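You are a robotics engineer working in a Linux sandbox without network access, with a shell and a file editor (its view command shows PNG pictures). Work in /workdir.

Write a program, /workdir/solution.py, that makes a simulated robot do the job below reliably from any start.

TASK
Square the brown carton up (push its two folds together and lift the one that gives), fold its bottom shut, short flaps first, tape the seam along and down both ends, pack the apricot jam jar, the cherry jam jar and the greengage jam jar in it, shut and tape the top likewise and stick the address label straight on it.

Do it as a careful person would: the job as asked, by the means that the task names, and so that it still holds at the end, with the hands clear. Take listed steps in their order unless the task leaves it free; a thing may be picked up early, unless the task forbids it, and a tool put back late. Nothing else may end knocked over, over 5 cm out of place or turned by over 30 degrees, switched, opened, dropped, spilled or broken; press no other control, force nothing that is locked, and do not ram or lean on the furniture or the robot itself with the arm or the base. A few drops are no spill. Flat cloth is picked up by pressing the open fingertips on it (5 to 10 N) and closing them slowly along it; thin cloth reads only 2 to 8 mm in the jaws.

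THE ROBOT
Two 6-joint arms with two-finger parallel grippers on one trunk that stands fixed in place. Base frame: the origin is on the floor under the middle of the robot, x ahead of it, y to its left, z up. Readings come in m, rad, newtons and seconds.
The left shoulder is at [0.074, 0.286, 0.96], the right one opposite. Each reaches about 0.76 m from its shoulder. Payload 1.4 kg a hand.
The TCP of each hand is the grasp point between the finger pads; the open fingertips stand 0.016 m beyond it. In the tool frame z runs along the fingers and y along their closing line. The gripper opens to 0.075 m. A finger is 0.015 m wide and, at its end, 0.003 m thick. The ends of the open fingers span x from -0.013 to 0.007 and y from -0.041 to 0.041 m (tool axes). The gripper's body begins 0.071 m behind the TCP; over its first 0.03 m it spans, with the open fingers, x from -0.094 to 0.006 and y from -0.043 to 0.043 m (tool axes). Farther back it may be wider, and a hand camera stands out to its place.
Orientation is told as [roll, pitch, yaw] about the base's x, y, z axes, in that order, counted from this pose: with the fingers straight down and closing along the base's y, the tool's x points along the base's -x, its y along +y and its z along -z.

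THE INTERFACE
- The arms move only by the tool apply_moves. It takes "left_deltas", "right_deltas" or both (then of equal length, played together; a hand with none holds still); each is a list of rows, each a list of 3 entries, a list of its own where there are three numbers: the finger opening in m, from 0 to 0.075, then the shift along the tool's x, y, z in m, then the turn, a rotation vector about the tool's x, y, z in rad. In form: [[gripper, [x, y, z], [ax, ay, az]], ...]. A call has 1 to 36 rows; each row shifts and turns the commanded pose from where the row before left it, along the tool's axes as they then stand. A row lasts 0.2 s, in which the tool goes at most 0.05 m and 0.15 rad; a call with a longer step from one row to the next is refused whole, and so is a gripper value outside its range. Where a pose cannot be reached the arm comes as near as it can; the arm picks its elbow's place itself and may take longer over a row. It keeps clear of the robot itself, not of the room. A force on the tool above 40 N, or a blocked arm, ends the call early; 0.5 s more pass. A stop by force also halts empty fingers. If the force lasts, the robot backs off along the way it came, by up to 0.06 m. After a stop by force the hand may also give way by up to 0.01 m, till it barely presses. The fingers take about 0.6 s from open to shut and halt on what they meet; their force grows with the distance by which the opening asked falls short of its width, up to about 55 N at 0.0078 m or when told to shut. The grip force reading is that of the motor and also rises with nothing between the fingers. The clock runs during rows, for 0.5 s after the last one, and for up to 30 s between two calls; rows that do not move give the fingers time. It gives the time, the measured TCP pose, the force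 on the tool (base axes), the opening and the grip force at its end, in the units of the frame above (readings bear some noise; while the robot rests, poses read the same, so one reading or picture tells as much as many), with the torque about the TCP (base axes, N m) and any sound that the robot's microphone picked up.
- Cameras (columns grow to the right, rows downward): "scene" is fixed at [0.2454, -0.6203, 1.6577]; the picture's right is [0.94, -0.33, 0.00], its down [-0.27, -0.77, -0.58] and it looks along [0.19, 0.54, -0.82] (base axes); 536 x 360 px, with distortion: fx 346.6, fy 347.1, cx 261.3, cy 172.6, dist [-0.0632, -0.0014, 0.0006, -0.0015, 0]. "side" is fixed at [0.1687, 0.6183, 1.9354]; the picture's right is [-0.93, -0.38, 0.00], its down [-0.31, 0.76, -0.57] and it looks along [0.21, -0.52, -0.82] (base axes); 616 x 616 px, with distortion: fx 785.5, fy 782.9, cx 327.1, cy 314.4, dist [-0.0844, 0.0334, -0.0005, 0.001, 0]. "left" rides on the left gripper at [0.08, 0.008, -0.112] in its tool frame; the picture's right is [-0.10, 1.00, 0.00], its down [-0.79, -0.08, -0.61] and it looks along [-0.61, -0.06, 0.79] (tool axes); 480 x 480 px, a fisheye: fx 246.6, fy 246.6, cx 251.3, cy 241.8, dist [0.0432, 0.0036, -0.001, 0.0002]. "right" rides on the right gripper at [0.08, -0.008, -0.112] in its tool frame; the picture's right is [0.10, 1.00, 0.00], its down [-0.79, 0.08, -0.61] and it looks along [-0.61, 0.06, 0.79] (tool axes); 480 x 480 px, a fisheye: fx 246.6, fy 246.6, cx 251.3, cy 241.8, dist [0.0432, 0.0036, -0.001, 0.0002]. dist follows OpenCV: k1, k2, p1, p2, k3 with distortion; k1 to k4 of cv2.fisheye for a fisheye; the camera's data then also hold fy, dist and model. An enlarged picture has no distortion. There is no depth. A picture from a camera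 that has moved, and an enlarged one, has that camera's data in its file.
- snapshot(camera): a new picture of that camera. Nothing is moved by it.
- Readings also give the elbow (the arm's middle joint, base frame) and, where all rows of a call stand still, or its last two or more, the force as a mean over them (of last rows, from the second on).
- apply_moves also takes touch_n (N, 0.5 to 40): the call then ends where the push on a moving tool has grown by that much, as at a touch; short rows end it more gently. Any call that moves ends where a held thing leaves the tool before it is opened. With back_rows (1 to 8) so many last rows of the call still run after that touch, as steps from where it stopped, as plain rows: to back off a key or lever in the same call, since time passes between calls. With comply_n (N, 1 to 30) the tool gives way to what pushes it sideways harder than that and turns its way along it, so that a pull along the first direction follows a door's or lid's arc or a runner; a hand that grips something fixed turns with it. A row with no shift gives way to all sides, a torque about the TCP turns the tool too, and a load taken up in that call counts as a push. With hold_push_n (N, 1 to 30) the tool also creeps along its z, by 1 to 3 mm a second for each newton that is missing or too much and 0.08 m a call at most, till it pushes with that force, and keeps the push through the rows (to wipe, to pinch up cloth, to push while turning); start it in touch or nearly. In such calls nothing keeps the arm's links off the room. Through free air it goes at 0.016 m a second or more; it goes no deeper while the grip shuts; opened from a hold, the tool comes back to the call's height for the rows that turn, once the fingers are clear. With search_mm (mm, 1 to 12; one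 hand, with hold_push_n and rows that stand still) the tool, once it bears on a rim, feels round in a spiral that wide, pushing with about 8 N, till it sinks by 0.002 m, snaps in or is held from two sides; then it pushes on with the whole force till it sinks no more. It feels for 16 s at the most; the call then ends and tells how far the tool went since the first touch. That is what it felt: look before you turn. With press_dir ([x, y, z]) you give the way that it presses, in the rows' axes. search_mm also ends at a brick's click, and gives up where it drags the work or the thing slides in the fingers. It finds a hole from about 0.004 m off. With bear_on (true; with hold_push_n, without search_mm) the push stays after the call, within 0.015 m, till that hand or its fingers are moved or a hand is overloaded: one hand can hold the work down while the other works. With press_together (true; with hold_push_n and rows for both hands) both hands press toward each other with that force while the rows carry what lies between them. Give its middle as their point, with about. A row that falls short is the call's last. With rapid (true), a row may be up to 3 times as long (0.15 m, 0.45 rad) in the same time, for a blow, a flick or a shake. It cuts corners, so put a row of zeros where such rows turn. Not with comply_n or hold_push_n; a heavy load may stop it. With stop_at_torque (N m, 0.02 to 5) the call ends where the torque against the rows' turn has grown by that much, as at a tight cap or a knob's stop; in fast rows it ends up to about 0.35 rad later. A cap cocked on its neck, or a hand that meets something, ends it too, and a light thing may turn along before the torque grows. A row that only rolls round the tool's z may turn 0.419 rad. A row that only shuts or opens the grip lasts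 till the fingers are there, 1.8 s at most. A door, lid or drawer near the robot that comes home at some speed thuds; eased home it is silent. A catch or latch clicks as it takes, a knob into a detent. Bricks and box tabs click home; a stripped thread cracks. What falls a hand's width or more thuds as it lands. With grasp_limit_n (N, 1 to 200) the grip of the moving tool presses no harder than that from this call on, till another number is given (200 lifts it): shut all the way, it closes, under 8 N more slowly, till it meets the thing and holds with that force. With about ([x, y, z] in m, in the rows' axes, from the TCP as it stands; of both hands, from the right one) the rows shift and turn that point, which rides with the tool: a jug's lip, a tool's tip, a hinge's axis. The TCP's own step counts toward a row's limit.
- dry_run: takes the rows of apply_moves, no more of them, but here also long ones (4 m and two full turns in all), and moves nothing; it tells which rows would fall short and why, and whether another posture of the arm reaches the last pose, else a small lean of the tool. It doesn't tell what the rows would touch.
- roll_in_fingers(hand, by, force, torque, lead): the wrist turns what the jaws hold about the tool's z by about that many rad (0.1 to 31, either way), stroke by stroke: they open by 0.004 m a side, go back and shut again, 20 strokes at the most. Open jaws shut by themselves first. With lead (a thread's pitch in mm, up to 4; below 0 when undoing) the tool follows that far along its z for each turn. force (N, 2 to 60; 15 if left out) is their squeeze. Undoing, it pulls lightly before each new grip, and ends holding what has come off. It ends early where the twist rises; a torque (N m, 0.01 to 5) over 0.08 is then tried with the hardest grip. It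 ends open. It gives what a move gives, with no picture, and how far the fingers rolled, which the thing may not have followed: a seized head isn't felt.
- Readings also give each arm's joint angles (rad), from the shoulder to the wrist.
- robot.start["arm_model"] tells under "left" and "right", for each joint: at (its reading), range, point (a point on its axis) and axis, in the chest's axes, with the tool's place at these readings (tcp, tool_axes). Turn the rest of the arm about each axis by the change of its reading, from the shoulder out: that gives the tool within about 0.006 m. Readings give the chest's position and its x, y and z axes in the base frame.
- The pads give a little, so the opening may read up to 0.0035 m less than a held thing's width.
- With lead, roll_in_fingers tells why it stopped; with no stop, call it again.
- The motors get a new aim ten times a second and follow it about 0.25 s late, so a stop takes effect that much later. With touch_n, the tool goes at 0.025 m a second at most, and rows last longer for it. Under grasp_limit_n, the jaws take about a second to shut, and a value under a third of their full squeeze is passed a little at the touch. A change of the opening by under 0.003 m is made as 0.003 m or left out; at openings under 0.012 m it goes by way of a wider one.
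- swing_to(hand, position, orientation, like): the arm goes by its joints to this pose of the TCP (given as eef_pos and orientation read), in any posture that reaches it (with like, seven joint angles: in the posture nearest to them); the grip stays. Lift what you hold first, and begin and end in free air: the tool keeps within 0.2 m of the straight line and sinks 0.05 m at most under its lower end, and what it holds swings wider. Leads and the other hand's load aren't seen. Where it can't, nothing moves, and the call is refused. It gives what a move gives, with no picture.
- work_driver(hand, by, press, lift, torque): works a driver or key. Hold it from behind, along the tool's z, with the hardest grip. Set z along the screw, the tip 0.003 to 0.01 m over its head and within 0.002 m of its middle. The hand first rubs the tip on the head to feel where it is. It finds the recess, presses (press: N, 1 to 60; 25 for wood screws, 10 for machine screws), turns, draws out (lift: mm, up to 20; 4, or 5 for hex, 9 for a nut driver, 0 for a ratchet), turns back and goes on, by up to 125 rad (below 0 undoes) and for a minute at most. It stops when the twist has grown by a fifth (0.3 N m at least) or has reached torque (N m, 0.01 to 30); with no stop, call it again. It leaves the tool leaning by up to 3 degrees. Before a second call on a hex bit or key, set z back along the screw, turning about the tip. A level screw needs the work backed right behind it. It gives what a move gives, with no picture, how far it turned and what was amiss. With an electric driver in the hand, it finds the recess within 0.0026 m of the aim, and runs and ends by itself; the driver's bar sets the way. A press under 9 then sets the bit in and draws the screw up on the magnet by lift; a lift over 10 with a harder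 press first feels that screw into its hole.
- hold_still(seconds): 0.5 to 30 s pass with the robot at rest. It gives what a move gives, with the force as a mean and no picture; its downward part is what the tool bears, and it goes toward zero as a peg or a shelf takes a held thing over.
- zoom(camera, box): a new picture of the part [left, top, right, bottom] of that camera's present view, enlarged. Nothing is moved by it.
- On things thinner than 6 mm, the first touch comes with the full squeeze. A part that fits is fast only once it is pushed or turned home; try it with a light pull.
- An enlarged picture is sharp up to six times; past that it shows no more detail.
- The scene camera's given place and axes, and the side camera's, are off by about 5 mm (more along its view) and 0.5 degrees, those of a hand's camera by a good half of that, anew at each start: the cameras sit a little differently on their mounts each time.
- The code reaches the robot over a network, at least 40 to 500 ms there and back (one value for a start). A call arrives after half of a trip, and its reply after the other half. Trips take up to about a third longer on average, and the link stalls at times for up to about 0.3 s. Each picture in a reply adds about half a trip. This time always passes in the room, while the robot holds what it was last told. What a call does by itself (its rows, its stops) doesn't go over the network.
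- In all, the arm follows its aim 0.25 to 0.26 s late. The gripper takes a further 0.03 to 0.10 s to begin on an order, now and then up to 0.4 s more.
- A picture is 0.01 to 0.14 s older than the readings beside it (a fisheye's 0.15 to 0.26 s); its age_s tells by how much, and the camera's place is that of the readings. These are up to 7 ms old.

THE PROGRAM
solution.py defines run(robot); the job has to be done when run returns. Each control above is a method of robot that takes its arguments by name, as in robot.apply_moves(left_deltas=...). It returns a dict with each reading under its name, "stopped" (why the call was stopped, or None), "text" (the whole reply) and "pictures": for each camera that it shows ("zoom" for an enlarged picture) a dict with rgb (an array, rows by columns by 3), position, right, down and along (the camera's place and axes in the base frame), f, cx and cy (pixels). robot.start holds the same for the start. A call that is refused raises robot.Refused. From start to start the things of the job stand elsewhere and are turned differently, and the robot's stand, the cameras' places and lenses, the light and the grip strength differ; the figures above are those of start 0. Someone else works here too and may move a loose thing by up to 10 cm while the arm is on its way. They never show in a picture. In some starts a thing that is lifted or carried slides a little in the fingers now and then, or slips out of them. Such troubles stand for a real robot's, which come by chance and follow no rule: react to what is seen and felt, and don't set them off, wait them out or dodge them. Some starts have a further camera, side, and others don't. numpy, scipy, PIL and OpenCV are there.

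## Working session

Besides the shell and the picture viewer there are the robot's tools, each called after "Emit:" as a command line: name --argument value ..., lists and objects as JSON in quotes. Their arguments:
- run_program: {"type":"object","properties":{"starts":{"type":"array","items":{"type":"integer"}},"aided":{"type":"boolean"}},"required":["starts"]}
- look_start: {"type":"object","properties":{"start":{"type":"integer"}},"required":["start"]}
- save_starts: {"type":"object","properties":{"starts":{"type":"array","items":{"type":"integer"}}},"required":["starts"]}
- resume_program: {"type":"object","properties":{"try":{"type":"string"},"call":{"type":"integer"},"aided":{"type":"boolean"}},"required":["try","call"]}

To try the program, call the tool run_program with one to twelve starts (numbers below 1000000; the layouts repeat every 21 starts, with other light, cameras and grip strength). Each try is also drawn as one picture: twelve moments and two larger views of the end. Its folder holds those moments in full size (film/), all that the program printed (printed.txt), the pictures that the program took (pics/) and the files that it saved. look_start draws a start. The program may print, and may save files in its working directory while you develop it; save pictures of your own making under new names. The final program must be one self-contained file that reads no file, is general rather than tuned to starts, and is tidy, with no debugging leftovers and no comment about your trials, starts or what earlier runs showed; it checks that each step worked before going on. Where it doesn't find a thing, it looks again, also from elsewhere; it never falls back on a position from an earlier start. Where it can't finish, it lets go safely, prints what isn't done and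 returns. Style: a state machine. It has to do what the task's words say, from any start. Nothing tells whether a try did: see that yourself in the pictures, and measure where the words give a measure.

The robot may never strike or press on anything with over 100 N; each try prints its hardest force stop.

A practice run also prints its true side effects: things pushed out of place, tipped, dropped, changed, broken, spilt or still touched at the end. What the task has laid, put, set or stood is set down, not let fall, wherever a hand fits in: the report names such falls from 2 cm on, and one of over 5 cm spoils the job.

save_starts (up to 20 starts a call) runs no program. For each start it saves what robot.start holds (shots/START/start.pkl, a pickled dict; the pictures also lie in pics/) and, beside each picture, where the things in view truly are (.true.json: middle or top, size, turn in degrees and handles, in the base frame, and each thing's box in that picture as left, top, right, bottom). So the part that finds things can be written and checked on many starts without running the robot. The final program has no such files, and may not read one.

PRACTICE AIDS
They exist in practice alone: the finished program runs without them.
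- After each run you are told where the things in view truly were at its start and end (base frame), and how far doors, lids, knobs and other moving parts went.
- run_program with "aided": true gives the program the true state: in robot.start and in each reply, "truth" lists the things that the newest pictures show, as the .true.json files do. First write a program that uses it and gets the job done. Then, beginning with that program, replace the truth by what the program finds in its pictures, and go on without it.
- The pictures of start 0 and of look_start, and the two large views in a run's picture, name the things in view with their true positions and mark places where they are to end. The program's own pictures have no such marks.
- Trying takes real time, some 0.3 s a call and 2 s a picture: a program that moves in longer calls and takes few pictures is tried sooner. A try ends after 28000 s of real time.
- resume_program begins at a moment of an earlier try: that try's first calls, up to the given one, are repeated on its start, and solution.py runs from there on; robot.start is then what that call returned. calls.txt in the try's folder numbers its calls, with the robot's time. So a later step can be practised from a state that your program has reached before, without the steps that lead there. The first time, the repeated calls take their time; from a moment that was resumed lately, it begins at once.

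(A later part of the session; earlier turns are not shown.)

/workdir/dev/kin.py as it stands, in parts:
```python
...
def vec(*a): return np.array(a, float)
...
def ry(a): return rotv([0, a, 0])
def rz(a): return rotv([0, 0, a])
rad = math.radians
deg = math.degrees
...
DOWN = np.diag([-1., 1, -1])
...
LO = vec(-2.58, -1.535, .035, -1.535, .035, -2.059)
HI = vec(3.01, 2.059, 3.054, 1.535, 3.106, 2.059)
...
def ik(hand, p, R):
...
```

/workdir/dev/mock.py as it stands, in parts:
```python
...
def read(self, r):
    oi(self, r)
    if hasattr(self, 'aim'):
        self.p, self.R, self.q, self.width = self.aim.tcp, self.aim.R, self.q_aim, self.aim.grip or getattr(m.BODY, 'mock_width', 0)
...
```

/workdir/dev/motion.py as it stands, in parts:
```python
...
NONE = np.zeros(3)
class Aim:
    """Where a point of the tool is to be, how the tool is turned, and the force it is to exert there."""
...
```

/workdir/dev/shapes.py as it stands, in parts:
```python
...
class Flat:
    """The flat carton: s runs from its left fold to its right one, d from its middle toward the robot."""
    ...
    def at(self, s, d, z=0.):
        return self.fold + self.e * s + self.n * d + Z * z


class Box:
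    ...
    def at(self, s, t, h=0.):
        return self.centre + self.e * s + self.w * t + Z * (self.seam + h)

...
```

```bash
cd /workdir/dev; cat kin.py motion.py shapes.py main.py
```

```text
import math, time
import numpy as np
import cv2
from scipy.spatial.transform import Rotation as Rot

def vec(*a): return np.array(a, float)
def unit(v):
    v = np.asarray(v, float); return v / (np.linalg.norm(v) + 1e-12)
def norm(v): return float(np.linalg.norm(v))
def rotv(v): return Rot.from_rotvec(v).as_matrix()
def logr(R): return Rot.from_matrix(R).as_rotvec()
def rx(a): return rotv([a, 0, 0])
def ry(a): return rotv([0, a, 0])
def rz(a): return rotv([0, 0, a])
rad = math.radians
deg = math.degrees
X, Y, Z = np.eye(3)
DOWN = np.diag([-1., 1, -1])
def from_rpy(o): return Rot.from_euler('xyz', o).as_matrix() @ DOWN
def to_rpy(R): return Rot.from_matrix(R @ DOWN).as_euler('xyz')
def frame(z, x=None, y=None):
    z = unit(z)
    if x is not None:
        x = unit(np.asarray(x, float) - np.dot(x, z) * z); y = np.cross(z, x)
    else:
        y = unit(np.asarray(y, float) - np.dot(y, z) * z); x = np.cross(y, z)
    return np.column_stack([x, y, z])

BASE = {'left': vec(.06, .3, .96), 'right': vec(.06, -.3, .96)}
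LO = vec(-2.58, -1.535, .035, -1.535, .035, -2.059)
HI = vec(3.01, 2.059, 3.054, 1.535, 3.106, 2.059)
UP, FORE, BEND, L4, L5, OFF = .264, .2523, .2403, .074, .167, .044
def ik(hand, p, R):
    sg = 1 if hand == 'right' else -1
    w = p - OFF * R[:, 0] - L5 * R[:, 2] - BASE[hand]
    az = math.atan2(w[1], w[0])
    f, l = vec(math.cos(az), math.sin(az), 0), vec(-math.sin(az), math.cos(az), 0)
    z = R[:, 2]
    pitch = math.atan2(z @ f, z[2]) % (2 * math.pi)
    side = math.asin(np.clip(z @ l, -1, 1))
    a5 = -math.cos(pitch) * f + math.sin(pitch) * Z
    roll = math.atan2(np.cross(-a5, R[:, 0]) @ z, -a5 @ R[:, 0])
    r, h = w @ f - .02 - L4 * math.sin(pitch), w[2] - L4 * math.cos(pitch)
    d = math.hypot(r, h)
    c = (d * d - UP * UP - FORE * FORE) / (2 * UP * FORE)
    e = math.acos(np.clip(c, -1, 1))
    q2 = math.atan2(r, h) - math.atan2(FORE * math.sin(e), UP + FORE * math.cos(e))
    q3 = e + BEND
    q = vec(sg * az, q2, q3, pitch - q2 - q3, math.pi / 2 - sg * side, sg * roll)
    return q, UP + FORE - d
def margin(hand, p, R):
    q, slack = ik(hand, p, R)
    return min(np.min(q - LO), np.min(HI - q), slack * 8)
def fk(hand, q):
    sg = 1 if hand == 'right' else -1
    az = sg * q[0]
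    f, l = vec(math.cos(az), math.sin(az), 0), vec(-math.sin(az), math.cos(az), 0)
    d = lambda a: math.sin(a) * f + math.cos(a) * Z
    sh = BASE[hand] + .02 * f
    el = sh + UP * d(q[1]); j4 = el + FORE * d(q[1] + q[2] - BEND)
    pitch = q[1] + q[2] + q[3]
    w = j4 + L4 * d(pitch)
    side = -sg * (q[4] - math.pi / 2)
    z = math.cos(side) * d(pitch) + math.sin(side) * l
    a5 = -math.cos(pitch) * f + math.sin(pitch) * Z
    R = frame(z, x=rotv(z * sg * q[5]) @ -a5)
    return w + L5 * z + OFF * R[:, 0], R, [sh, el, j4, w]
def jacobian(hand, q, point):
    """How a point that rides with the tool moves with each joint."""
    p, R, _ = fk(hand, q)
    local = R.T @ (point - p)
    cols = []
    for e in np.eye(6) * 1e-4:
        p2, R2, _ = fk(hand, q + e)
        cols.append((p2 + R2 @ local - point) / 1e-4)
    return np.column_stack(cols)
def project(cam, P):
    P = np.asarray(P, float); d = P - cam['position']
    x, y, z = d @ cam['right'], d @ cam['down'], d @ cam['along']
    k = cam.get('dist')
    if cam.get('model') == 'fisheye':
        r = np.hypot(x, y) + 1e-12; t = np.arctan2(r, z); t2 = t * t
        s = t * (1 + t2 * (k[0] + t2 * (k[1] + t2 * (k[2] + t2 * k[3])))) / r
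        u, v = x * s, y * s
    else:
        u, v = x / z, y / z
        if k is not None:
            r2 = u * u + v * v; s = 1 + r2 * (k[0] + r2 * (k[1] + r2 * k[4]))
            u, v = u * s + 2 * k[2] * u * v + k[3] * (r2 + 2 * u * u), v * s + k[2] * (r2 + 2 * v * v) + 2 * k[3] * u * v
    return np.stack([cam['cx'] + cam['f'] * u, cam['cy'] + cam.get('fy', cam['f']) * v], -1)

HANDS = ('left', 'right')
DEAD_BAND = vec(.007, .021, .017, .018, .017, .014)
SAG = vec(0, 0, .003, 0, 0, 0)
STIFFNESS = vec(80, 80, 80, 10, 10, 10)
MOST_LEAD = .098
TIP = vec(-.003, 0, .016)
NONE = np.zeros(3)


class Aim:
    """Where a point of the tool is to be, how the tool is turned, and the force it is to exert there."""
    def __init__(self, p, R, grip=None, force=NONE, point=NONE, by_joints=False):
        self.p, self.R, self.grip = np.array(p, float), R, grip
        self.force, self.point, self.by_joints = np.array(force, float), np.array(point, float), by_joints

    @property
    def tcp(self):
        return self.p - self.R @ self.point

    def at(self, point):
        return self.tcp + self.R @ point

    def but(self, shift=NONE, **changes):
        fields = dict(p=self.p, R=self.R, grip=self.grip, force=self.force, point=self.point)
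        if 'point' in changes:
            fields['p'] = self.at(changes['point'])
        fields.update(changes)
        fields['p'] = fields['p'] + shift
        return Aim(**fields)

    def toward(self, other, t, hand):
        force = self.force + (other.force - self.force) * t
        grip = self.grip if other.grip is None else other.grip
        if other.by_joints:
            q0, q1 = ik(hand, self.tcp, self.R)[0], ik(hand, other.tcp, other.R)[0]
            p, R, _ = fk(hand, q0 + (q1 - q0) * t)
            return Aim(p + R @ other.point, R, grip, force, other.point)
        p0 = self.at(other.point)
        return Aim(p0 + (other.p - p0) * t, self.R @ rotv(logr(self.R.T @ other.R) * t), grip, force, other.point)


class Arm:
    """Turns aims into commands that make up for the joints' friction and softness."""
    def __init__(self, hand, reading):
        self.hand = hand
        self.read(reading)
        self.aim = Aim(self.p, self.R, min(self.width, .075))
        self.sent = (self.p, self.R)
        self.q_aim = self.q
        self.lag, self.trim = np.zeros(6), np.zeros(6)
        self.load = None

    def read(self, reading):
        self.p, self.R = vec(*reading[self.hand + '_eef_pos']), from_rpy(reading[self.hand + '_orientation'])
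        self.force, self.width = vec(*reading[self.hand + '_contact_force']), reading[self.hand + '_grip_width']
        self.q = ik(self.hand, self.p, self.R)[0]

    def at(self, point):
        return self.p + self.R @ point

    def command(self, aim):
        q = ik(self.hand, aim.tcp, aim.R)[0]
        self.lag = np.clip(self.lag + (q - self.q_aim) / .003, -1, 1)
        self.aim, self.q_aim = aim, q
        torque = np.zeros(6)
        if aim.force.any():
            torque += jacobian(self.hand, q, aim.p).T @ aim.force
        if self.load is not None:
            weight, centre = self.load
            torque += jacobian(self.hand, q, aim.at(centre)).T @ (Z * weight)
        lead = DEAD_BAND * self.lag - SAG + self.trim + torque / STIFFNESS
        lead *= min(1, MOST_LEAD / (norm(fk(self.hand, q + lead)[0] - aim.tcp) + 1e-6))
        return fk(self.hand, np.clip(q + lead, SEND_LO, SEND_HI))[:2]

    def row_to(self, pose, grip):
        (p0, R0), self.sent = self.sent, pose
        return [float(np.clip(grip, 0, .075)), (R0.T @ (pose[0] - p0)).tolist(), logr(R0.T @ pose[1]).tolist()]

    def rebase(self, poses, why):
        """After a stop the command is the measured pose, or lies on the path as far along as the tool got."""
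        best = None
        if 'measured' in why:
            best, poses = (0, (self.p, self.R)), []
        for (p0, R0), (p1, R1) in zip(poses, poses[1:]):
            for t in np.linspace(0, 1, 11):
                p, R = p0 + (p1 - p0) * t, R0 @ rotv(logr(R0.T @ R1) * t)
                miss = norm(p - self.p) + .1 * norm(logr(R.T @ self.R))
                if best is None or miss < best[0]:
                    best = miss, (p, R)
        self.sent = best[1]
        self.aim, self.q_aim = Aim(self.p, self.R, self.aim.grip), self.q


SEND_LO, SEND_HI = LO + vec(.01, .01, .3, .008, .01, .01), HI - .008


class Body:
    """Both arms."""
    def __init__(self, robot):
        self.robot = robot
        self.arms = {hand: Arm(hand, robot.start) for hand in HANDS}
        self.left, self.right = self.arms['left'], self.arms['right']
        self.heard = ''

    def call(self, name, **args):
        reply = getattr(self.robot, name)(**args)
        if 'left_eef_pos' in reply:
            for arm in self.arms.values():
                arm.read(reply)
        return reply

    def move(self, speed=.18, rest=0, options=None, **ways):
        """Plays lists of aims, both hands in step; tells why the robot stopped, if it did."""
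        ways = {hand: [way] if isinstance(way, Aim) else list(way) for hand, way in ways.items() if way is not None}
        count = max(len(way) for way in ways.values())
        knots = {hand: [self.arms[hand].aim] for hand in ways}
        lengths = []
        for k in range(count):
            length = 0.
            for hand, way in ways.items():
                a = knots[hand][-1]
                goal = way[min(k, len(way) - 1)]
                b = goal.but(grip=a.grip if goal.grip is None else goal.grip, by_joints=goal.by_joints)
                knots[hand].append(b)
                middle = a.toward(b, .5, hand)
                length = max(length, norm(middle.tcp - a.tcp) + norm(b.tcp - middle.tcp), norm(logr(a.R.T @ b.R)) / 3.3,
                             norm(b.force - a.force) / 300, .02 * speed if b.grip != a.grip else 0)
            lengths.append(max(length, 1e-4))
        marks = np.concatenate([[0], np.cumsum(lengths)])
        rows = max(1, math.ceil(marks[-1] / (.2 * speed) + .7))
        pace = np.minimum(1, .55 * np.minimum(np.arange(1, rows + 1), np.arange(rows, 0, -1) * .8))
        poses = {hand: [self.arms[hand].sent] for hand in ways}
        grips = {hand: [] for hand in ways}
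        for s in list(np.cumsum(pace) / pace.sum() * marks[-1]) + [marks[-1]] * rest:
            k = min(int(np.searchsorted(marks, s - 1e-9)), count) - 1
            t = min(1., (s - marks[k]) / lengths[k])
            aims = {hand: knots[hand][k].toward(knots[hand][k + 1], t, hand) for hand in ways}
            new = {hand: self.arms[hand].command(aims[hand]) for hand in ways}
            old = {hand: poses[hand][-1] for hand in ways}
            parts = max(1, *(math.ceil(max(norm(new[h][0] - old[h][0]) / .0495, norm(logr(old[h][1].T @ new[h][1])) / .149)) for h in ways))
            for hand in ways:
                (p0, R0), (p1, R1) = old[hand], new[hand]
                for i in range(1, parts + 1):
                    poses[hand].append((p0 + (p1 - p0) * i / parts, R0 @ rotv(logr(R0.T @ R1) * i / parts)))
                    grips[hand].append(aims[hand].grip)
        total = len(next(iter(grips.values())))
        size = math.ceil(total / math.ceil(total / 36))
        for first in range(0, total, size):
            args = {hand + '_deltas': [self.arms[hand].row_to(pose, grip) for pose, grip in
                                       zip(poses[hand][first + 1:first + size + 1], grips[hand][first:])] for hand in ways}
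            reply = self.call('apply_moves', **args, **(options or {}))
            if reply['stopped']:
                for hand in HANDS if 'measured' in reply['stopped'] else ways:
                    self.arms[hand].rebase(poses.get(hand, [])[first:first + size + 1], reply['stopped'])
                return reply['stopped']
            if 'out of reach' in reply['text']:
                for hand in ways:
                    if hand + ' hand out of reach' in reply['text']:
                        self.arms[hand].rebase([], 'measured')
                return 'out of reach'
        return None

    def swing(self, hand, aim):
        """Goes by the joints through free air; this also puts the command on a known pose."""
        arm = self.arms[hand]
        arm.trim = np.zeros(6)
        p, R = arm.command(aim.but(grip=arm.aim.grip))
        self.call('swing_to', hand=hand, position=p.tolist(), orientation=to_rpy(R).tolist())
        arm.sent = (p, R)

    def settle(self, *hands, tries=2, within=.002):
        """Trims the commands until the hands, in free air, read as aimed."""
        for _ in range(tries):
            off = [self.arms[hand] for hand in hands
                   if norm(self.arms[hand].at(self.arms[hand].aim.point) - self.arms[hand].aim.p) > within
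                   or norm(logr(self.arms[hand].R.T @ self.arms[hand].aim.R)) > 6 * within]
            if not off:
                return
            for arm in off:
                error = arm.q_aim - arm.q
                big = np.abs(error) > .003
                turned = big & (error * arm.lag < 0)
                arm.trim += np.where(big & (turned | (np.abs(arm.lag) > .9)), .8 * error, 0)
                arm.lag = np.where(big, np.sign(error), arm.lag)
            self.move(rest=1, **{arm.hand: arm.aim for arm in off})


TABLE = .74
LONG, WIDE, FLAP = .105, .075, .076
SEAM_ON_FLAPS, SEAM_ON_BOTTOM = .174, .103
WORK_YAW = rad(-30)


class Flat:
    """The flat carton: s runs from its left fold to its right one, d from its middle toward the robot."""
    def __init__(self, fold, yaw):
        self.fold, self.yaw = vec(fold[0], fold[1], TABLE), yaw
        self.Q = rz(yaw)
        self.e, self.n = -self.Q[:, 1], -self.Q[:, 0]

    def at(self, s, d, z=0.):
        return self.fold + self.e * s + self.n * d + Z * z


class Box:
    """The standing carton: s runs along the seam away from the robot, t to the left of it, h up from the seam."""
    def __init__(self, centre, yaw, seam):
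        self.centre, self.yaw, self.seam = vec(centre[0], centre[1], TABLE), yaw, seam
        self.Q = rz(yaw)
        self.e, self.w = self.Q[:, 0], self.Q[:, 1]

    def at(self, s, t, h=0.):
        return self.centre + self.e * s + self.w * t + Z * (self.seam + h)

    def way(self, s, t, h):
        return self.Q @ vec(s, t, h)


def pad(opening, side):
    """The end of one finger's pad, in the tool's axes."""
    return vec(-.003, side * opening / 2, .016)


def first_in_reach(options, aims_of, least=.08):
    """The first option whose aims keep the joints off their ends, else the one that comes nearest to that."""
    best = None
    for option in options:
        room = min(margin(hand, aim.tcp, aim.R) for hand, aim in aims_of(option))
        if room >= least:
            return option
        if best is None or room > best[0]:
            best = room, option
    return best[1]


class Trouble(Exception):
    """A step that could not be done."""
```

```bash
cd /workdir/dev; cat job1.py dbg.py mk.sh mock.py col.py dog.py
```

```text
class Job(Body):
    def park(self, *hands):
        aims = {hand: Aim(vec(.24, .46 if hand == 'left' else -.46, 1.02), DOWN, by_joints=True) for hand in hands}
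        self.move(speed=.3, **aims)

    def survey(self):
        self.find_scene()
        return 'pry'

    def pry(self):
        """Slides a finger under the upper bottom flap of the flat carton, against the other hand, and pinches it."""
        flat = self.find_flat()
        opening, tip = .06, vec(-.003, -.033, .016)
        push = unit(-flat.n - flat.e * .35)

        def hook(s, d, z, tilt, force=NONE, skew=None):
            turn = rz(self.skew if skew is None else skew) @ ry(-tilt) @ rz(-math.pi / 2) @ DOWN
            return Aim(flat.at(s, d, z), flat.Q @ turn, opening, force, tip)

        def stop(d, z, force=NONE):
            return Aim(flat.at(.14, d, z), rz(-.4) @ ry(-lean) @ rz(-.9) @ DOWN, 0, force, vec(.003, 0, .016))

        self.skew = first_in_reach(np.arange(0, .8, .05), lambda skew: [
            ('right', hook(.235, .14, 0, .95, skew=skew)), ('right', hook(.215, .06, .06, 1.15, skew=skew))])
        lean = .85
        self.move(left=[stop(-.1, .13).but(by_joints=True), stop(-.142, .04)],
                  right=[hook(.235, .13, .15, .95).but(by_joints=True), hook(.235, .105, .03, .95)], speed=.25)
        self.settle('left', 'right')
        self.move(left=stop(-.142, 0, -Z * 3), right=hook(.235, .105, .004, .95, -Z * 3), speed=.05)
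        self.show('down')
        level = self.right.at(tip)[2] - TABLE - .008
        self.move(left=stop(-.134, 0, -Z * 6), right=[hook(.235, .11, level + .022, .95), hook(.235, .142, level + .018, .95),
                                                     hook(.235, .14, level + .003, .95)], speed=.07)
        self.settle('right', within=.0015)
        self.show('hover')
        for s, d, z, tilt, force in (.235, .112, .003, .95, 2), (.235, .108, .025, 1.05, 2), (.235, .1, .07, 1.2, 2), \
                                    (.225, .08, .065, 1.2, 3), (.215, .055, .06, 1.2, 4):
            self.move(right=hook(s, d, level + z, tilt, push * force + Z * (z > .01) * .7),
                      left=stop(-.134, 0, -Z * 7 - push * force), speed=.05)
            self.show('in', 'right'); self.angles()
        self.move(right=self.right.aim.but(point=TIP, grip=0, shift=-self.right.R[:, 1] * .03), rest=3)
        self.show('shut'); self.snap('right', 'shut')
        if not .001 < self.right.width < .0055:
            raise Trouble('the flat carton was not pried open')
        return 'square'

    def hanging(self, place, yaw, tilt):
        """The right hand with the carton hanging from it, and the carton's axes: along, up its flaps, across."""
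        Q = rz(yaw) @ ry(math.pi / 2 - tilt)
        aim = Aim(place, Q @ rz(self.skew) @ ry(-math.pi / 2) @ rz(-math.pi / 2) @ DOWN, 0, point=TIP)
        return aim, Q @ -Y, Q @ -X, Q @ Z

    def square(self):
        """Lifts the carton by its flap and pushes the free fold toward the held one, well past square."""
        place = vec(.42, self.spot.centre[1] + .04, 1.02)

        def door(angle, force, gap=.007, yaw=.35):
            hold, e, d, w = self.hanging(place, yaw, tilt)
            a = rad(angle)
            along, out = -math.cos(a) * e - math.sin(a) * w, math.cos(a) * w - math.sin(a) * e
            touch = place - e * .058 - d * .06 + w * .008 + along * .12 + out * gap
            lean = np.interp(angle, [0, 70], [.3, 1.1])
            return dict(left=Aim(touch, frame(-d - lean * out, x=along), 0, -out * force, TIP),
                        right=hold.but(point=hold.R.T @ (touch - hold.tcp), force=out * force * .9))

        tilt = .45
        for tilt in np.arange(.45, .8, .05):
            if all(margin(hand, aim.tcp, aim.R) > .08 for angle in (0, 60, 130) for hand, aim in door(angle, 0).items()):
                break
        held = self.right.aim.but(force=NONE, p=self.right.at(TIP))
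        start = door(0, 0, .045)
        self.move(left=self.left.aim.but(vec(-.02, .05, .12), force=NONE), right=held.but(vec(-.01, .02, .05)), speed=.12)
        leaning = start['left'].but(Z * .05, R=ry(-.25) @ start['left'].R)
        self.move(left=leaning.but(Y * .1, by_joints=True), speed=.25)
        self.move(right=[self.hanging(place + vec(-.01, 0, -.07), .3, .9)[0], self.hanging(place, .35, tilt)[0]], speed=.15)
        self.move(left=[leaning, start['left']], right=start['right'], speed=.15)
        self.angles('hang')
        for angles in [(2, 1), (20, 3.5), (40, 3.5), (60, 3), (80, 2.5), (100, 2), (116, 2), (132, 2)], [(132, 2)]:
            way = [door(*step) for step in angles]
            self.move(speed=.09, rest=4, **{hand: [aims[hand] for aims in way] for hand in HANDS})
            self.show('door'); self.look('door', place - Z * .1)
        way = [door(100, 0), door(70, 0, .03)]
        self.move(speed=.12, **{hand: [aims[hand] for aims in way] for hand in HANDS})
        return 'stand'

    def stand(self):
        """Sets the carton down on its top flaps, on one edge first, and eases it over onto the other."""
        box = self.spot
        yaw = box.yaw + math.pi / 2

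        def grip_at(tilt):
            return box.centre - box.e * .032 + box.w * (.074 - .206 * math.sin(tilt) + .148 * math.cos(tilt) - .148) \
                + Z * (.206 * math.cos(tilt) + .148 * math.sin(tilt))

        tilt = first_in_reach(np.arange(.2, .52, .03), lambda t: [('right', self.hanging(grip_at(t) + Z * .01, yaw, t)[0])], .04)
        down = self.hanging(grip_at(tilt), yaw, tilt)[0]
        self.move(left=self.left.aim.but(vec(0, .14, .05), force=NONE), speed=.2)
        self.move(right=[self.hanging(down.p + Z * .035, yaw, tilt + .1)[0], down.but(Z * .003)], speed=.13)
        self.show('down', 'right'); self.angles(f'tilt {tilt:.2f}')
        opening = .05
        finger = pad(opening, np.sign(down.R[:, 1] @ box.w))
        way = [Aim(grip_at(tilt * k) + Z * .012 * (1 - k) + box.w * .008 * (1 - k), self.hanging(NONE, yaw, tilt + .35 * (1 - k))[0].R,
                   opening, point=finger) for k in (.7, .35, 0)]
        self.move(right=down.but(Z * .003, grip=.012), rest=1)
        self.move(right=way, speed=.1)
        self.look('eased', box.at(0, 0, -.05))
        self.move(right=way[-1].but(Z * .05 - box.w * .03, R=rotv(box.e * .2) @ way[-1].R), speed=.15)
        self.park('right')
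        self.look('stands', box.at(0, 0, -.05))
        return 'fold_short'

import pickle, json, base64
from PIL import Image
np.set_printoptions(precision=4, suppress=True, linewidth=170)
STATE = None; MOCK = False; BODY = None; FROM = None; UNTIL = None; PICS = True
class Dev(Job):
    n = 0; T = {}; state = 'survey'; mock_width = .003
    def call(self, name, **args):
        r = Job.call(self, name, **args); self.n += 1; self.last = r
        if r.get('clock') is not None: self.clock = r['clock']
        if r.get('truth'): self.T = {t['name'].replace('brown carton ', ''): t for t in r['truth']}; self.TT = {**self.TT, **self.T}
        odd = [l for l in r['text'].split('\n') if not l.startswith(('stop', 'clock', 'left_', 'right_', 'chest', 'left joints', 'right joints', 'picture', 'zoom'))]
        if name == 'apply_moves' and (odd or r['stopped']): print(f'[{self.n}]', r['stopped'], [o[:200] for o in odd])
        return r
    def mark(self, tag=''):
        d = {k: v for k, v in self.__dict__.items() if k not in ('robot', 'last')}
        pickle.dump(d, open(f'state_{self.n}.pkl', 'wb')); print(f'== mark {tag} call {self.n} t={self.clock}')
    def show(self, tag, *hs):
        for h in hs or HANDS:
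            a = self.arms[h]
            print(f'{tag} {h[0]} p', np.round(a.at(a.aim.point), 3), 'err', np.round((a.at(a.aim.point) - a.aim.p) * 1e3), 'deg', np.round(np.degrees(logr(a.R @ a.aim.R.T)), 1), 'F', a.force, 'w', a.width, 'm %.2f' % margin(h, a.aim.tcp, a.aim.R))
    def snap(self, cam, name, box=None):
        r = self.call('zoom', camera=cam, box=box) if box else self.call('snapshot', camera=cam)
        p = r['pictures']['zoom' if box else cam]; name = f'p{self.n:03d}_{name}'
        Image.fromarray(p['rgb']).save(name + '.png'); pickle.dump((p, r.get('truth'), {h: (a.p, a.R, a.width) for h, a in self.arms.items()}), open(name + '.pkl', 'wb'))
        return p
    def look(self, name, P, size=.55, cam=None):
        cam = cam or ('side' if 'side' in self.cams else 'scene')
        c = self.cams[cam]; P = np.array(P, float)
        u, v = project(c, P); h = size / 2 * c['f'] / norm(P - c['position']); H, W = c['shape']
        self.snap(cam, name, [int(max(0, u - h * W / H)), int(max(0, v - h)), int(min(W, u + h * W / H)), int(min(H, v + h))])
        self.angles(name)
    def angles(self, tag=''):
        c = self.T.get('brown carton', {}); i = self.T.get('inside', {})
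        print('  ', tag, ' '.join(f"{''.join(w[0] for w in k.split())}={t['now']:.0f}" for k, t in sorted(self.T.items()) if 'now' in t), i.get('top'), i.get('yaw'), 'tilt', c.get('tilt'))
    def world(self):
        T = self.T0; out = []
        for k in ('label feeder', 'jam board', 'apricot jam jar', 'cherry jam jar', 'greengage jam jar'):
            if k in T and k not in getattr(self, 'gone', ()): out.append((k, vec(*T[k]['centre']), rz(rad(T[k]['yaw'])), vec(*T[k]['size']) / 2))
        out.append(('~table', vec(.9, 0, .7), np.eye(3), vec(.62, 1, .04)))
        if self.state not in ('survey', 'pry', 'square', 'stand', 'turn_over'):
            b = self.spot; H = getattr(self, 'box', b).seam
            out.append(('~carton', b.centre + Z * H / 2, b.Q, vec(.105, .075, H / 2)))
            if self.state in ('fold_short', 'pack'):
                for t in (-1, 1): out.append((f'~long{t}', b.centre + Z * (H + .037) + b.w * t * .073, b.Q, vec(.102, .002, .038)))
            if self.state == 'pack':
                out.pop(-3)
                for t in (-1, 1): out.append((f'short{t}', b.centre + Z * (H + .07) / 2 + b.e * t * .103, b.Q, vec(.002, .075, (H + .07) / 2)))
                for t in (-1, 1): out.append((f'long{t}', b.centre + Z * (H + .075) / 2 + b.w * t * .073, b.Q, vec(.105, .002, (H + .075) / 2)))
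        return out
    def find_scene(self):
        T = self.T0; jars = [vec(*t['centre']) for k, t in T.items() if k.endswith('jar')]
        feeder = vec(*T['address label']['centre']) + X * .026; board = vec(*T['jam board']['centre'])
        edge = min(feeder[0] - .075, board[0] - .11)
        self.spot = Box((max(.45, edge + .1), np.clip((feeder[1] + board[1]) / 2 + .03, -.02, .06)), WORK_YAW, SEAM_ON_FLAPS); print('spot', self.spot.centre)
    def find_flat(self):
        i = self.TT['inside']; yaw = rad(i['yaw'] + 90); Q = rz(yaw)
        return Flat(vec(*i['top']) + Q @ vec(.042, .105, 0), yaw)
    def find_box(self, seam):
        if MOCK: return Box(self.spot.centre, self.spot.yaw, seam)
        self.look('box', self.spot.at(0, 0, -.05))
        i = self.TT['inside']; yaw = (rad(i['yaw']) - WORK_YAW + math.pi / 2) % math.pi + WORK_YAW - math.pi / 2
        th = rad(self.TT.get('left wall', {}).get('now', 90))
        return Box(vec(*i['top']) + rz(rad(i['yaw'])) @ X * -.075 * math.cos(th), yaw, seam)
def run(robot):
    global BODY
    b = BODY = Dev(robot); b.last = robot.start; b.clock = 0
    if STATE:
        import io
        class U(pickle.Unpickler):
            def find_class(s, m, n): return globals()[n] if n in globals() and not m.startswith('numpy') else super().find_class(m, n)
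        b.__dict__.update(U(io.BytesIO(base64.b64decode(STATE))).load())
    else:
        b.cams = {k: {**{a: v for a, v in p.items() if a != 'rgb'}, 'shape': p['rgb'].shape[:2]} for k, p in robot.start['pictures'].items()}
        b.T = b.T0 = b.TT = {t['name'].replace('brown carton ', ''): t for t in robot.start.get('truth', [])}
    b.state = FROM or b.state
    for _ in range(60):
        if b.state in (None, UNTIL) or not hasattr(b, b.state): break
        try:
            b.state = getattr(b, b.state)()
        except Trouble as e:
            print('TROUBLE', e); break
        b.mark(b.state)
#!/bin/bash
# usage: [RES=run/state_N.pkl] [FROM=state] [UNTIL=state] [DOG=s] ./mk.sh [extra files after dbg.py]
cd /workdir/dev; (cat kin.py motion.py shapes.py main.py $(ls see*.py 2>/dev/null) job?.py dbg.py "$@"; if [ -n "$RES" ]; then echo "STATE = '$(base64 -w0 /workdir/runs/$RES)'"; fi; [ -n "$FROM" ] && echo "FROM = '$FROM'"; [ -n "$UNTIL" ] && echo "UNTIL = '$UNTIL'"; sed "s/DOGTIME/${DOG:-600}/g" dog.py) > /workdir/solution.py; python3 -m py_compile /workdir/solution.py && echo ok; date
"""Runs /workdir/solution.py on an ideal arm with a frozen world: catches python errors, unreachable poses, near collisions."""
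import sys, os, pickle, json, glob, numpy as np, types, io, contextlib
starts = [int(a) for a in sys.argv[1:]] or [0]
os.makedirs('/tmp/mock', exist_ok=True); os.chdir('/tmp/mock')
m = types.ModuleType('solution'); sys.modules['solution'] = m
exec(compile(open('/workdir/solution.py').read(), 'solution.py', 'exec'), m.__dict__)
exec(open('/workdir/dev/col.py').read(), m.__dict__)
worst = {}; near = {}; seen = {}; COL = int(os.environ.get('COL', 1)); LIM = float(os.environ.get('LIM', .008))
m.MOCK = True
oc = m.Arm.command
def cmd(self, aim):
    mg = m.margin(self.hand, aim.tcp, aim.R)
    if mg < worst.get(self.hand, (9,))[0]: worst[self.hand] = (mg, np.round(m.ik(self.hand, aim.tcp, aim.R)[0], 2), np.round(aim.tcp, 3))
    r = oc(self, aim)
    b = m.BODY
    if COL and b is not None:
        S = {h: m.hand_spheres(h, a.aim.tcp, a.aim.R, a.aim.grip, a.load is not None and a.load[0] > 3) for h, a in b.arms.items()}
        (n1, P1, r1), (n2, P2, r2) = S['left'], S['right']
        D = np.linalg.norm(P1[:, None] - P2[None], axis=2) - r1[:, None] - r2[None]; i, j = np.unravel_index(D.argmin(), D.shape)
        note(('arms',), D[i, j] - .007, f'L{n1[i]}-R{n2[j]}(+7)')
        n, P, rr = S[self.hand]
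        keep = np.array([k != 'finger' for k in n])
        for name, c, Q, half in b.world():
            d = m.box_dist(P, c, Q, half) - rr
            if name.startswith('~'): d = np.where(keep, d, 1)
            note((self.hand, name), d.min(), n[d.argmin()])
    return r
def note(k, d, what):
    if d < near.get(k, (9,))[0]: near[k] = (d, what)
m.Arm.command = cmd
om = m.Body.move
def move(self, *a, **k):
    worst.clear(); near.clear(); r = om(self, *a, **k); f = sys._getframe(1)
    while f.f_code.co_name in ('go', 'move'): f = f.f_back
    for h, w in worst.items():
        key = (f.f_lineno, h)
        if w[0] < .05 and w[0] < seen.get(key, 9) - .03: seen[key] = w[0]; print(f'!!! MARGIN {f.f_code.co_name}:{key[0]} {h} {w[0]:.2f}', w[1], w[2])
    for h, w in near.items():
        key = (f.f_lineno, h)
        if w[0] < LIM and w[0] < seen.get(key, 9) - .004: seen[key] = w[0]; print(f'!!! NEAR {f.f_code.co_name}:{key[0]} {h} {w[1]} {w[0]*1e3:.0f}mm')
    return r
m.Body.move = move
oi = m.Arm.read
def read(self, r):
    oi(self, r)
    if hasattr(self, 'aim'):
        self.p, self.R, self.q, self.width = self.aim.tcp, self.aim.R, self.q_aim, self.aim.grip or getattr(m.BODY, 'mock_width', 0)
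m.Arm.read = read
m.Dev.show = m.Dev.angles = m.Dev.look = m.Dev.snap = m.Dev.mark = lambda *a, **k: None
class R:
    class Refused(Exception): pass
    def rep(s, **k): return {**S, 'text': 'clock every row is in reach', 'clock': round(R.t, 1), **k}
    def apply_moves(s, **k):
        for h in m.HANDS:
            for g, d, w in k.get(h + '_deltas', []): assert np.linalg.norm(d) <= .05 and np.linalg.norm(w) <= .15 and 0 <= g <= .075
        R.t += .7 + .2 * max(len(k.get(h + '_deltas', [])) for h in m.HANDS); return s.rep()
    def hold_still(s, seconds): R.t += seconds; return s.rep()
    def zoom(s, camera, box): return s.rep(pictures={'zoom': S['pictures'][camera]})
    def __getattr__(s, n): return lambda **k: s.rep()
for start in starts:
    S = pickle.load(open(f'/workdir/shots/{start}/start.pkl', 'rb')); T = {}
    for f in glob.glob(f'/workdir/shots/{start}/pics/*.true.json'):
        for t in json.load(open(f))['things']: T[t['name']] = t
    S['truth'] = list(T.values()); R.start = S; R.t = 0; seen.clear(); m.BODY = None
    print('--- start', start); m.run(R()); print('sim time %.0f' % R.t)
"""Offline clearance model: hands as spheres, things as boxes."""
def hand_spheres(hand, p, R, g, gun=False):
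    out = []
    for z in np.linspace(.014, -.066, 9):
        k = (.016 - z) / .082; th = .003 + .021 * k
        lo = np.interp(-z, [-.016, .045, .065], [-.012, -.045, -.09])
        for x in np.linspace(lo + th/2 if lo + th < .005 else -.004, .005 - min(th/2, .009), 4):
            for s in (-1, 1): out.append(('finger', vec(x, s * (g/2 + th/2), z), th/2 + .0005))
    for x in np.linspace(-.08, -.008, 4):
        for y in (-.029, 0, .029): out.append(('body', vec(x, y, -.086), .016))
    for z in (-.115, -.14, -.167): out.append(('motor', vec(-.044, 0, z), .032))
    for x in (0, .02, .04, .06): out.append(('stick', vec(x, 0, -.115), .006))
    out.append(('camera', vec(.08, 0, -.112), .014))
    if gun:
        for u in np.linspace(-.09, .02, 6): out.append(('handle', vec(u, 0, -.004), .016))
        for a in np.arange(8) * .785: out.append(('roll', vec(.0905 + .034*math.cos(a), -.0257 + .034*math.sin(a), -.004), .026))
        out.append(('blade', vec(.18, .012, -.004), .008))
    out = [(n, p + R @ c, r) for n, c, r in out]
    sh, el, j4, w = fk(hand, ik(hand, p, R)[0])[2]
    for n, a, b, r in ('wrist', j4, w, .036), ('fore', el, j4, .033), ('upper', sh, el, .038):
        for t in np.linspace(0, 1, 3 if n == 'wrist' else 8): out.append((n, a + (b - a) * t, r))
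    return [o[0] for o in out], np.array([o[1] for o in out]), np.array([o[2] for o in out])
def box_dist(P, c, Q, half):
    q = np.abs((P - c) @ Q) - half


_run = run
def run(robot):
    import os, signal, threading, traceback
    def bark(*a):
        print('WATCHDOG', flush=True); traceback.print_stack(); raise SystemExit(1)
    try:
        signal.signal(signal.SIGALRM, bark); signal.alarm(DOGTIME)
    except Exception as e:
        print('no alarm', e)
    t = threading.Timer(DOGTIME + 30, lambda: os._exit(3)); t.daemon = True; t.start()
    t0 = time.time()
    import sys, types
    if __name__ not in sys.modules or not hasattr(sys.modules[__name__], "Arm"):
        m = sys.modules.get(Arm.__module__) or sys.modules.setdefault(Arm.__module__, types.ModuleType(Arm.__module__))
        m.__dict__.update({k: v for k, v in globals().items() if isinstance(v, type) and v.__module__ == Arm.__module__})
    try:
        _run(robot)
    finally:
        t.cancel(); print('wall %.0f s' % (time.time() - t0))
```

View /workdir/start0/pics/000_side.png

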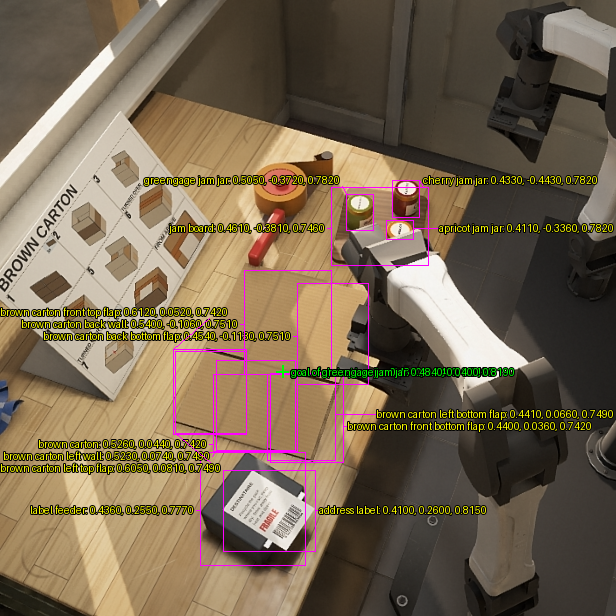

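```bash
cd /workdir/dev; cat e_door.py | head -60; cat e_stand.py | head -80; cat off.py mont.py
```

```text
def run(robot):
    b = begin(robot)
    b.move(left=b.left.aim.but(vec(-.03, .06, .1)), right=b.right.aim.but(point=TIP, grip=0), speed=.1, rest=3); b.show('grip'); b.angles()
    def axes(tilt): 
        Q = rz(.4) @ ry(math.pi/2 - tilt); return Q, Q @ -Y, Q @ -X, Q @ Z
    RH = rz(.3) @ ry(-math.pi/2) @ rz(-math.pi/2) @ DOWN
    Q, e, d, w = axes(.45)
    G = Aim(vec(.435, -.03, .995), Q @ RH, 0, point=TIP)
    lft = Aim(vec(.39, .2, 1.03), rz(-1.)  @ ry(-.25) @ DOWN, 0, point=TIP)
    b.move(left=lft.but(vec(0, .1, 0), by_joints=True))
    b.move(right=[Aim(vec(.46, -.05, .93), rz(.2) @ ry(.7) @ RH, 0, point=TIP), G], speed=.12); b.show('V'); b.look('a0', G.p - Z*.1, .5)
    b.mark()
    t = b.T['left wall']; D = vec(*t['pivot']); D += d * (.036 - (D - vec(*t['centre'])) @ d); off = (D - G.p) @ np.column_stack([e, d, w]); print('D', D, off)
    if MOCK: off = vec(-.056, -.04, .01)
    def L(th, f, gap=.007):
        Q, e, d, w = axes(.45 - .3*min(th, 90)/90)
        g = G.but(vec(-.015, -.04, 0)*min(th, 90)/90, R=Q @ RH)
        D = g.p + np.column_stack([e, d, w]) @ off
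        th = rad(th); u, m = -math.cos(th)*e - math.sin(th)*w, math.cos(th)*w - math.sin(th)*e
        c = D + .12*u + gap*m
        return dict(left=Aim(c, frame(-d - .36*m, x=u), 0, -m*f, TIP), right=g.but(point=g.R.T @ (c - g.tcp), force=m*f*.9))
    b.move(left=[L(0, 0, .04)['left'].but(d*.08, R=rz(-1.) @ ry(-.35) @ DOWN), L(0, 0, .04)['left']])
    b.move(**L(2, 1), speed=.05); b.show('touch'); b.angles()
    for th in 20, 40, 60, 80, 100, 115, 125:
        b.move(**L(th, min(6, 2 + th/6)), speed=.08); b.show(f'{th}'); b.angles()
    b.look('a1', G.p - Z*.1, .5); b.mark()
    for th in 105, 90, 75:
        b.move(**L(th, 0), speed=.06); b.angles()
    b.look('a2', G.p - Z*.1, .5); b.mark()
def run(robot):
    b = begin(robot)
    def axes(tilt, yaw): 
        Q = rz(yaw) @ ry(math.pi/2 - tilt); return Q, Q @ -Y, Q @ -X, Q @ Z
    RH = rz(.3) @ ry(-math.pi/2) @ rz(-math.pi/2) @ DOWN
    off = vec(-.056, -.04, .01)
    def L(th, f, gap=.007, yaw=.3, y=.05):
        Q, e, d, w = axes(.45, yaw)
        g = Aim(vec(.43, y, 1.015), Q @ RH, 0, point=TIP)
        D = g.p + np.column_stack([e, d, w]) @ off
        th = rad(th); u, m = -math.cos(th)*e - math.sin(th)*w, math.cos(th)*w - math.sin(th)*e
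        c = D + .12*u + gap*m - d*.02
        return dict(left=Aim(c, frame(-d - 1.1*m, x=u), 0, -m*f, TIP), right=g.but(point=g.R.T @ (c - g.tcp), force=m*f*.9))
    b.move(left=b.left.aim.but(Y*.06)); b.angles()
    b.move(**L(70, 0, .03, y=.02)); b.angles()
    b.move(**L(101, 1.5), speed=.08); b.angles()
    b.move(**L(132, 2), speed=.08, rest=5); b.angles()
    b.move(**L(100, 0), speed=.08); b.angles('back')
    b.move(**L(65, 0, .03), speed=.08); b.angles('back'); b.mark()
    Q = axes(.3, .15)[0]
    b.move(left=b.left.aim.but(vec(0, .12, .04)), right=Aim(vec(.455, .0, .985), Q @ RH, 0, point=TIP), speed=.1); b.look('a0', vec(.45, -.05, .88), .5)
    b.move(right=b.right.aim.but(grip=.05), rest=3); b.angles()
    b.move(right=b.right.aim.but(vec(-.04, -.02, .07)), speed=.08)
    b.move(right=Aim(vec(.38, -.28, 1.0), ry(-.2) @ DOWN, .05, point=TIP, by_joints=True)); b.look('a1', vec(.45, -.05, .88), .5); b.mark()
    c, e, w, th = box_truth(b); print(c, e, th)
    def F(phi, f, gap=.003, rho=.052):
        out = {}
        for h, o in ('left', -e), ('right', e):
            a = rad(phi); u, m = -o*math.sin(a) + Z*math.cos(a), o*math.cos(a) + Z*math.sin(a)
            out[h] = Aim(c + o*.103 + Z*.168 + u*rho + m*(gap + .003), frame(-Z - .85*o, x=o), .06, -m*f, TIP)
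        return out
    b.move(**{h: a.but(by_joints=True) for h, a in F(0, 0, .04).items()}); b.look('a2', vec(.45, -.05, .88), .5)
    for phi, f in (5, 2), (10, 4), (20, 5), (35, 6), (50, 6), (70, 6), (90, 6), (110, 6):
        b.move(**F(phi, f), speed=.06); b.show(f'{phi}'); b.angles()
    b.look('a3', vec(.45, -.05, .88), .5); b.mark()
    b.move(**F(40, 0, .01), speed=.06); b.look('a4', vec(.45, -.05, .88), .5); b.mark()
for _f in ('kin','motion','dbg'): exec(open(f'/workdir/dev/{_f}.py').read())
def loadpic(f):
    c=json.load(open(f[:-4]+'.json'))
    for k in('position','right','down','along'): c[k]=np.array(c[k])
    c['rgb']=np.array(Image.open(f).convert('RGB')); return c
def ortho(c,o,ex,ey,ur,vr,res,grid=.02):
    us=np.arange(ur[0],ur[1],res);vs=np.arange(vr[0],vr[1],res)
    P=o+us[None,:,None]*ex+vs[:,None,None]*ey
    uv=project(c,P).astype(np.float32)
    im=cv2.remap(c['rgb'],uv[...,0],uv[...,1],cv2.INTER_CUBIC)
    if grid:
        for u in np.arange(math.ceil(ur[0]/grid)*grid,ur[1],grid):
            i=int(round((u-ur[0])/res)); im[::4,min(i,im.shape[1]-1)]=(0,0,255); cv2.putText(im,f'{u*1000:.0f}',(i+1,10),0,.35,(0,0,255))
        for v in np.arange(math.ceil(vr[0]/grid)*grid,vr[1],grid):
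            i=int(round((v-vr[0])/res)); im[min(i,im.shape[0]-1),::4]=(0,0,255); cv2.putText(im,f'{v*1000:.0f}',(1,i-1),0,.35,(0,0,255))
    return im
def save(im,f='/tmp/m.png'): Image.fromarray(im).save(f)
import sys,cv2,numpy as np,glob
# mont.py cols height files...
cols=int(sys.argv[1]);H=int(sys.argv[2]);ims=[]
for f in sys.argv[3:]:
    a=cv2.imread(f)
    if a is None: print('missing',f); continue
    a=cv2.resize(a,(int(a.shape[1]*H/a.shape[0]),H),interpolation=cv2.INTER_AREA if a.shape[0]>H else cv2.INTER_CUBIC)
    cv2.putText(a,f.split('/')[-1][:-4],(3,14),0,.5,(0,255,0),1);ims.append(a)
rows=[np.hstack(ims[i:i+cols]) for i in range(0,len(ims),cols)]
W=max(r.shape[1] for r in rows)
cv2.imwrite('/tmp/m.png',np.vstack([np.pad(r,((0,0),(0,W-r.shape[1]),(0,0))) for r in rows]))
```

```bash
cd /workdir/dev; python3 - <<'E'
s=open('kin.py').read()
s=s.replace('''def margin(hand, p, R):
    q, slack = ik(hand, p, R)
    return min(np.min(q - LO), np.min(HI - q), slack * 8)
''','''HAND_BALLS = np.array([[-.08, -.029, -.086, .022], [-.08, .029, -.086, .022], [-.008, -.029, -.086, .022], [-.008, .029, -.086, .022],
                       [-.07, -.05, -.06, .026], [-.07, .05, -.06, .026], [.08, 0, -.112, .025], [-.044, 0, -.115, .034],
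                       [-.044, 0, -.167, .036]])
def trunk_gap(p, R):
    balls = p + HAND_BALLS[:, :3] @ R.T
    chest = np.hypot(np.maximum(balls[:, 0] - .162, 0), np.maximum(balls[:, 2] - .852, 0))
    post = np.hypot(np.maximum(np.hypot(balls[:, 0] - .06, np.abs(balls[:, 1]) - .3) - .057, 0), np.maximum(balls[:, 2] - .99, 0))
    return np.min(np.minimum(chest, post) - HAND_BALLS[:, 3])
def margin(hand, p, R):
    q, slack = ik(hand, p, R)
    return min(np.min(q - LO), np.min(HI - q), slack * 8, trunk_gap(p, R) * 8)
''')
open('kin.py','w').write(s)
E
cat > /tmp/lay.py <<'E'
import pickle,json,glob
for _f in ('kin','motion','shapes'): exec(open(f'/workdir/dev/{_f}.py').read())
np.set_printoptions(precision=3, suppress=True, linewidth=170)
def truth(start):
    T={}
    for f in glob.glob(f'/workdir/shots/{start}/pics/*.true.json'):
        for t in json.load(open(f))['things']: T[t['name'].replace('brown carton ','')]=t
    return T
def flat_of(T):
    i=T['inside']; yaw=rad(i['yaw']+90); Q=rz(yaw); return Flat(vec(*i['top'])+Q@vec(.042,.105,0),yaw)
E
cat > /tmp/t1.py <<'E'
exec(open('/tmp/lay.py').read())
for st in range(20):
    T=truth(st); flat=flat_of(T)
    out=[]
    for side in (-1,1):
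      def hook(s,d,z,tilt,skew):
        turn=rz(skew)@ry(-tilt)@rz(side*math.pi/2)@DOWN
        return Aim(flat.at(s,d,z),flat.Q@turn,.06,NONE,vec(-.003,side*.033,.016))
      best=None
      for tilt in (.95,.85,.75,.65,.55):
        for skew in (0,.1,-.1,.2,-.2,.3,-.3,.4,.5,.6):
          m=min(margin('right',a.tcp,a.R) for a in (hook(.235,.14,0,tilt,skew),hook(.235,.11,0.02,tilt,skew),hook(.215,.06,.06,tilt+.2,skew)))
          if m>.08 and best is None: best=(tilt,skew,round(m,2))
      out.append(best)
    print(st,'yaw %.0f'%deg(flat.yaw),'hook',flat.at(.235,.125)[:2],out)
E
timeout 100 python3 /tmp/t1.py
```

```text
0 yaw 5 hook [ 0.413 -0.097] [(0.95, 0, np.float64(0.16)), (0.95, 0, np.float64(0.55))]
1 yaw -4 hook [0.368 0.01 ] [(0.95, 0.4, np.float64(0.13)), (0.95, 0, np.float64(0.26))]
2 yaw 25 hook [ 0.451 -0.029] [(0.95, 0, np.float64(0.42)), (0.95, 0, np.float64(0.64))]
3 yaw 0 hook [ 0.325 -0.055] [(0.95, 0.4, np.float64(0.1)), (0.85, 0, np.float64(0.08))]
4 yaw 0 hook [ 0.375 -0.005] [(0.95, 0.3, np.float64(0.14)), (0.95, 0, np.float64(0.28))]
5 yaw 8 hook [0.403 0.05 ] [(0.95, 0.2, np.float64(0.15)), (0.95, 0, np.float64(0.47))]
6 yaw -1 hook [ 0.409 -0.043] [(0.95, 0.2, np.float64(0.14)), (0.95, 0, np.float64(0.55))]
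7 yaw 13 hook [ 0.314 -0.047] [(0.85, 0.1, np.float64(0.1)), (0.75, 0, np.float64(0.14))]
8 yaw -9 hook [0.312 0.078] [None, (0.85, -0.1, np.float64(0.09))]
9 yaw -9 hook [ 0.347 -0.028] [(0.95, 0.5, np.float64(0.17)), (0.95, 0, np.float64(0.13))]
10 yaw -7 hook [0.394 0.034] [(0.95, 0.4, np.float64(0.09)), (0.95, 0, np.float64(0.48))]
11 yaw 4 hook [ 0.299 -0.073] [(0.65, 0.3, np.float64(0.16)), (0.75, 0, np.float64(0.1))]
12 yaw -2 hook [ 0.332 -0.031] [(0.95, 0.4, np.float64(0.13)), (0.95, -0.3, np.float64(0.11))]
13 yaw 0 hook [ 0.406 -0.067] [(0.95, 0.1, np.float64(0.1)), (0.95, 0, np.float64(0.52))]
14 yaw 2 hook [ 0.317 -0.083] [(0.85, 0.3, np.float64(0.14)), (0.85, -0.2, np.float64(0.08))]
15 yaw -4 hook [0.36  0.035] [(0.95, 0.4, np.float64(0.08)), (0.95, 0, np.float64(0.2))]
16 yaw -7 hook [ 0.321 -0.058] [(0.85, 0.5, np.float64(0.15)), (0.85, 0, np.float64(0.09))]
17 yaw 11 hook [0.386 0.003] [(0.95, 0.1, np.float64(0.15)), (0.95, 0, np.float64(0.33))]
18 yaw 5 hook [ 0.353 -0.107] [(0.95, 0.1, np.float64(0.19)), (0.95, 0, np.float64(0.1))]
19 yaw 0 hook [ 0.366 -0.075] [(0.95, 0.2, np.float64(0.15)), (0.95, 0, np.float64(0.22))]
```

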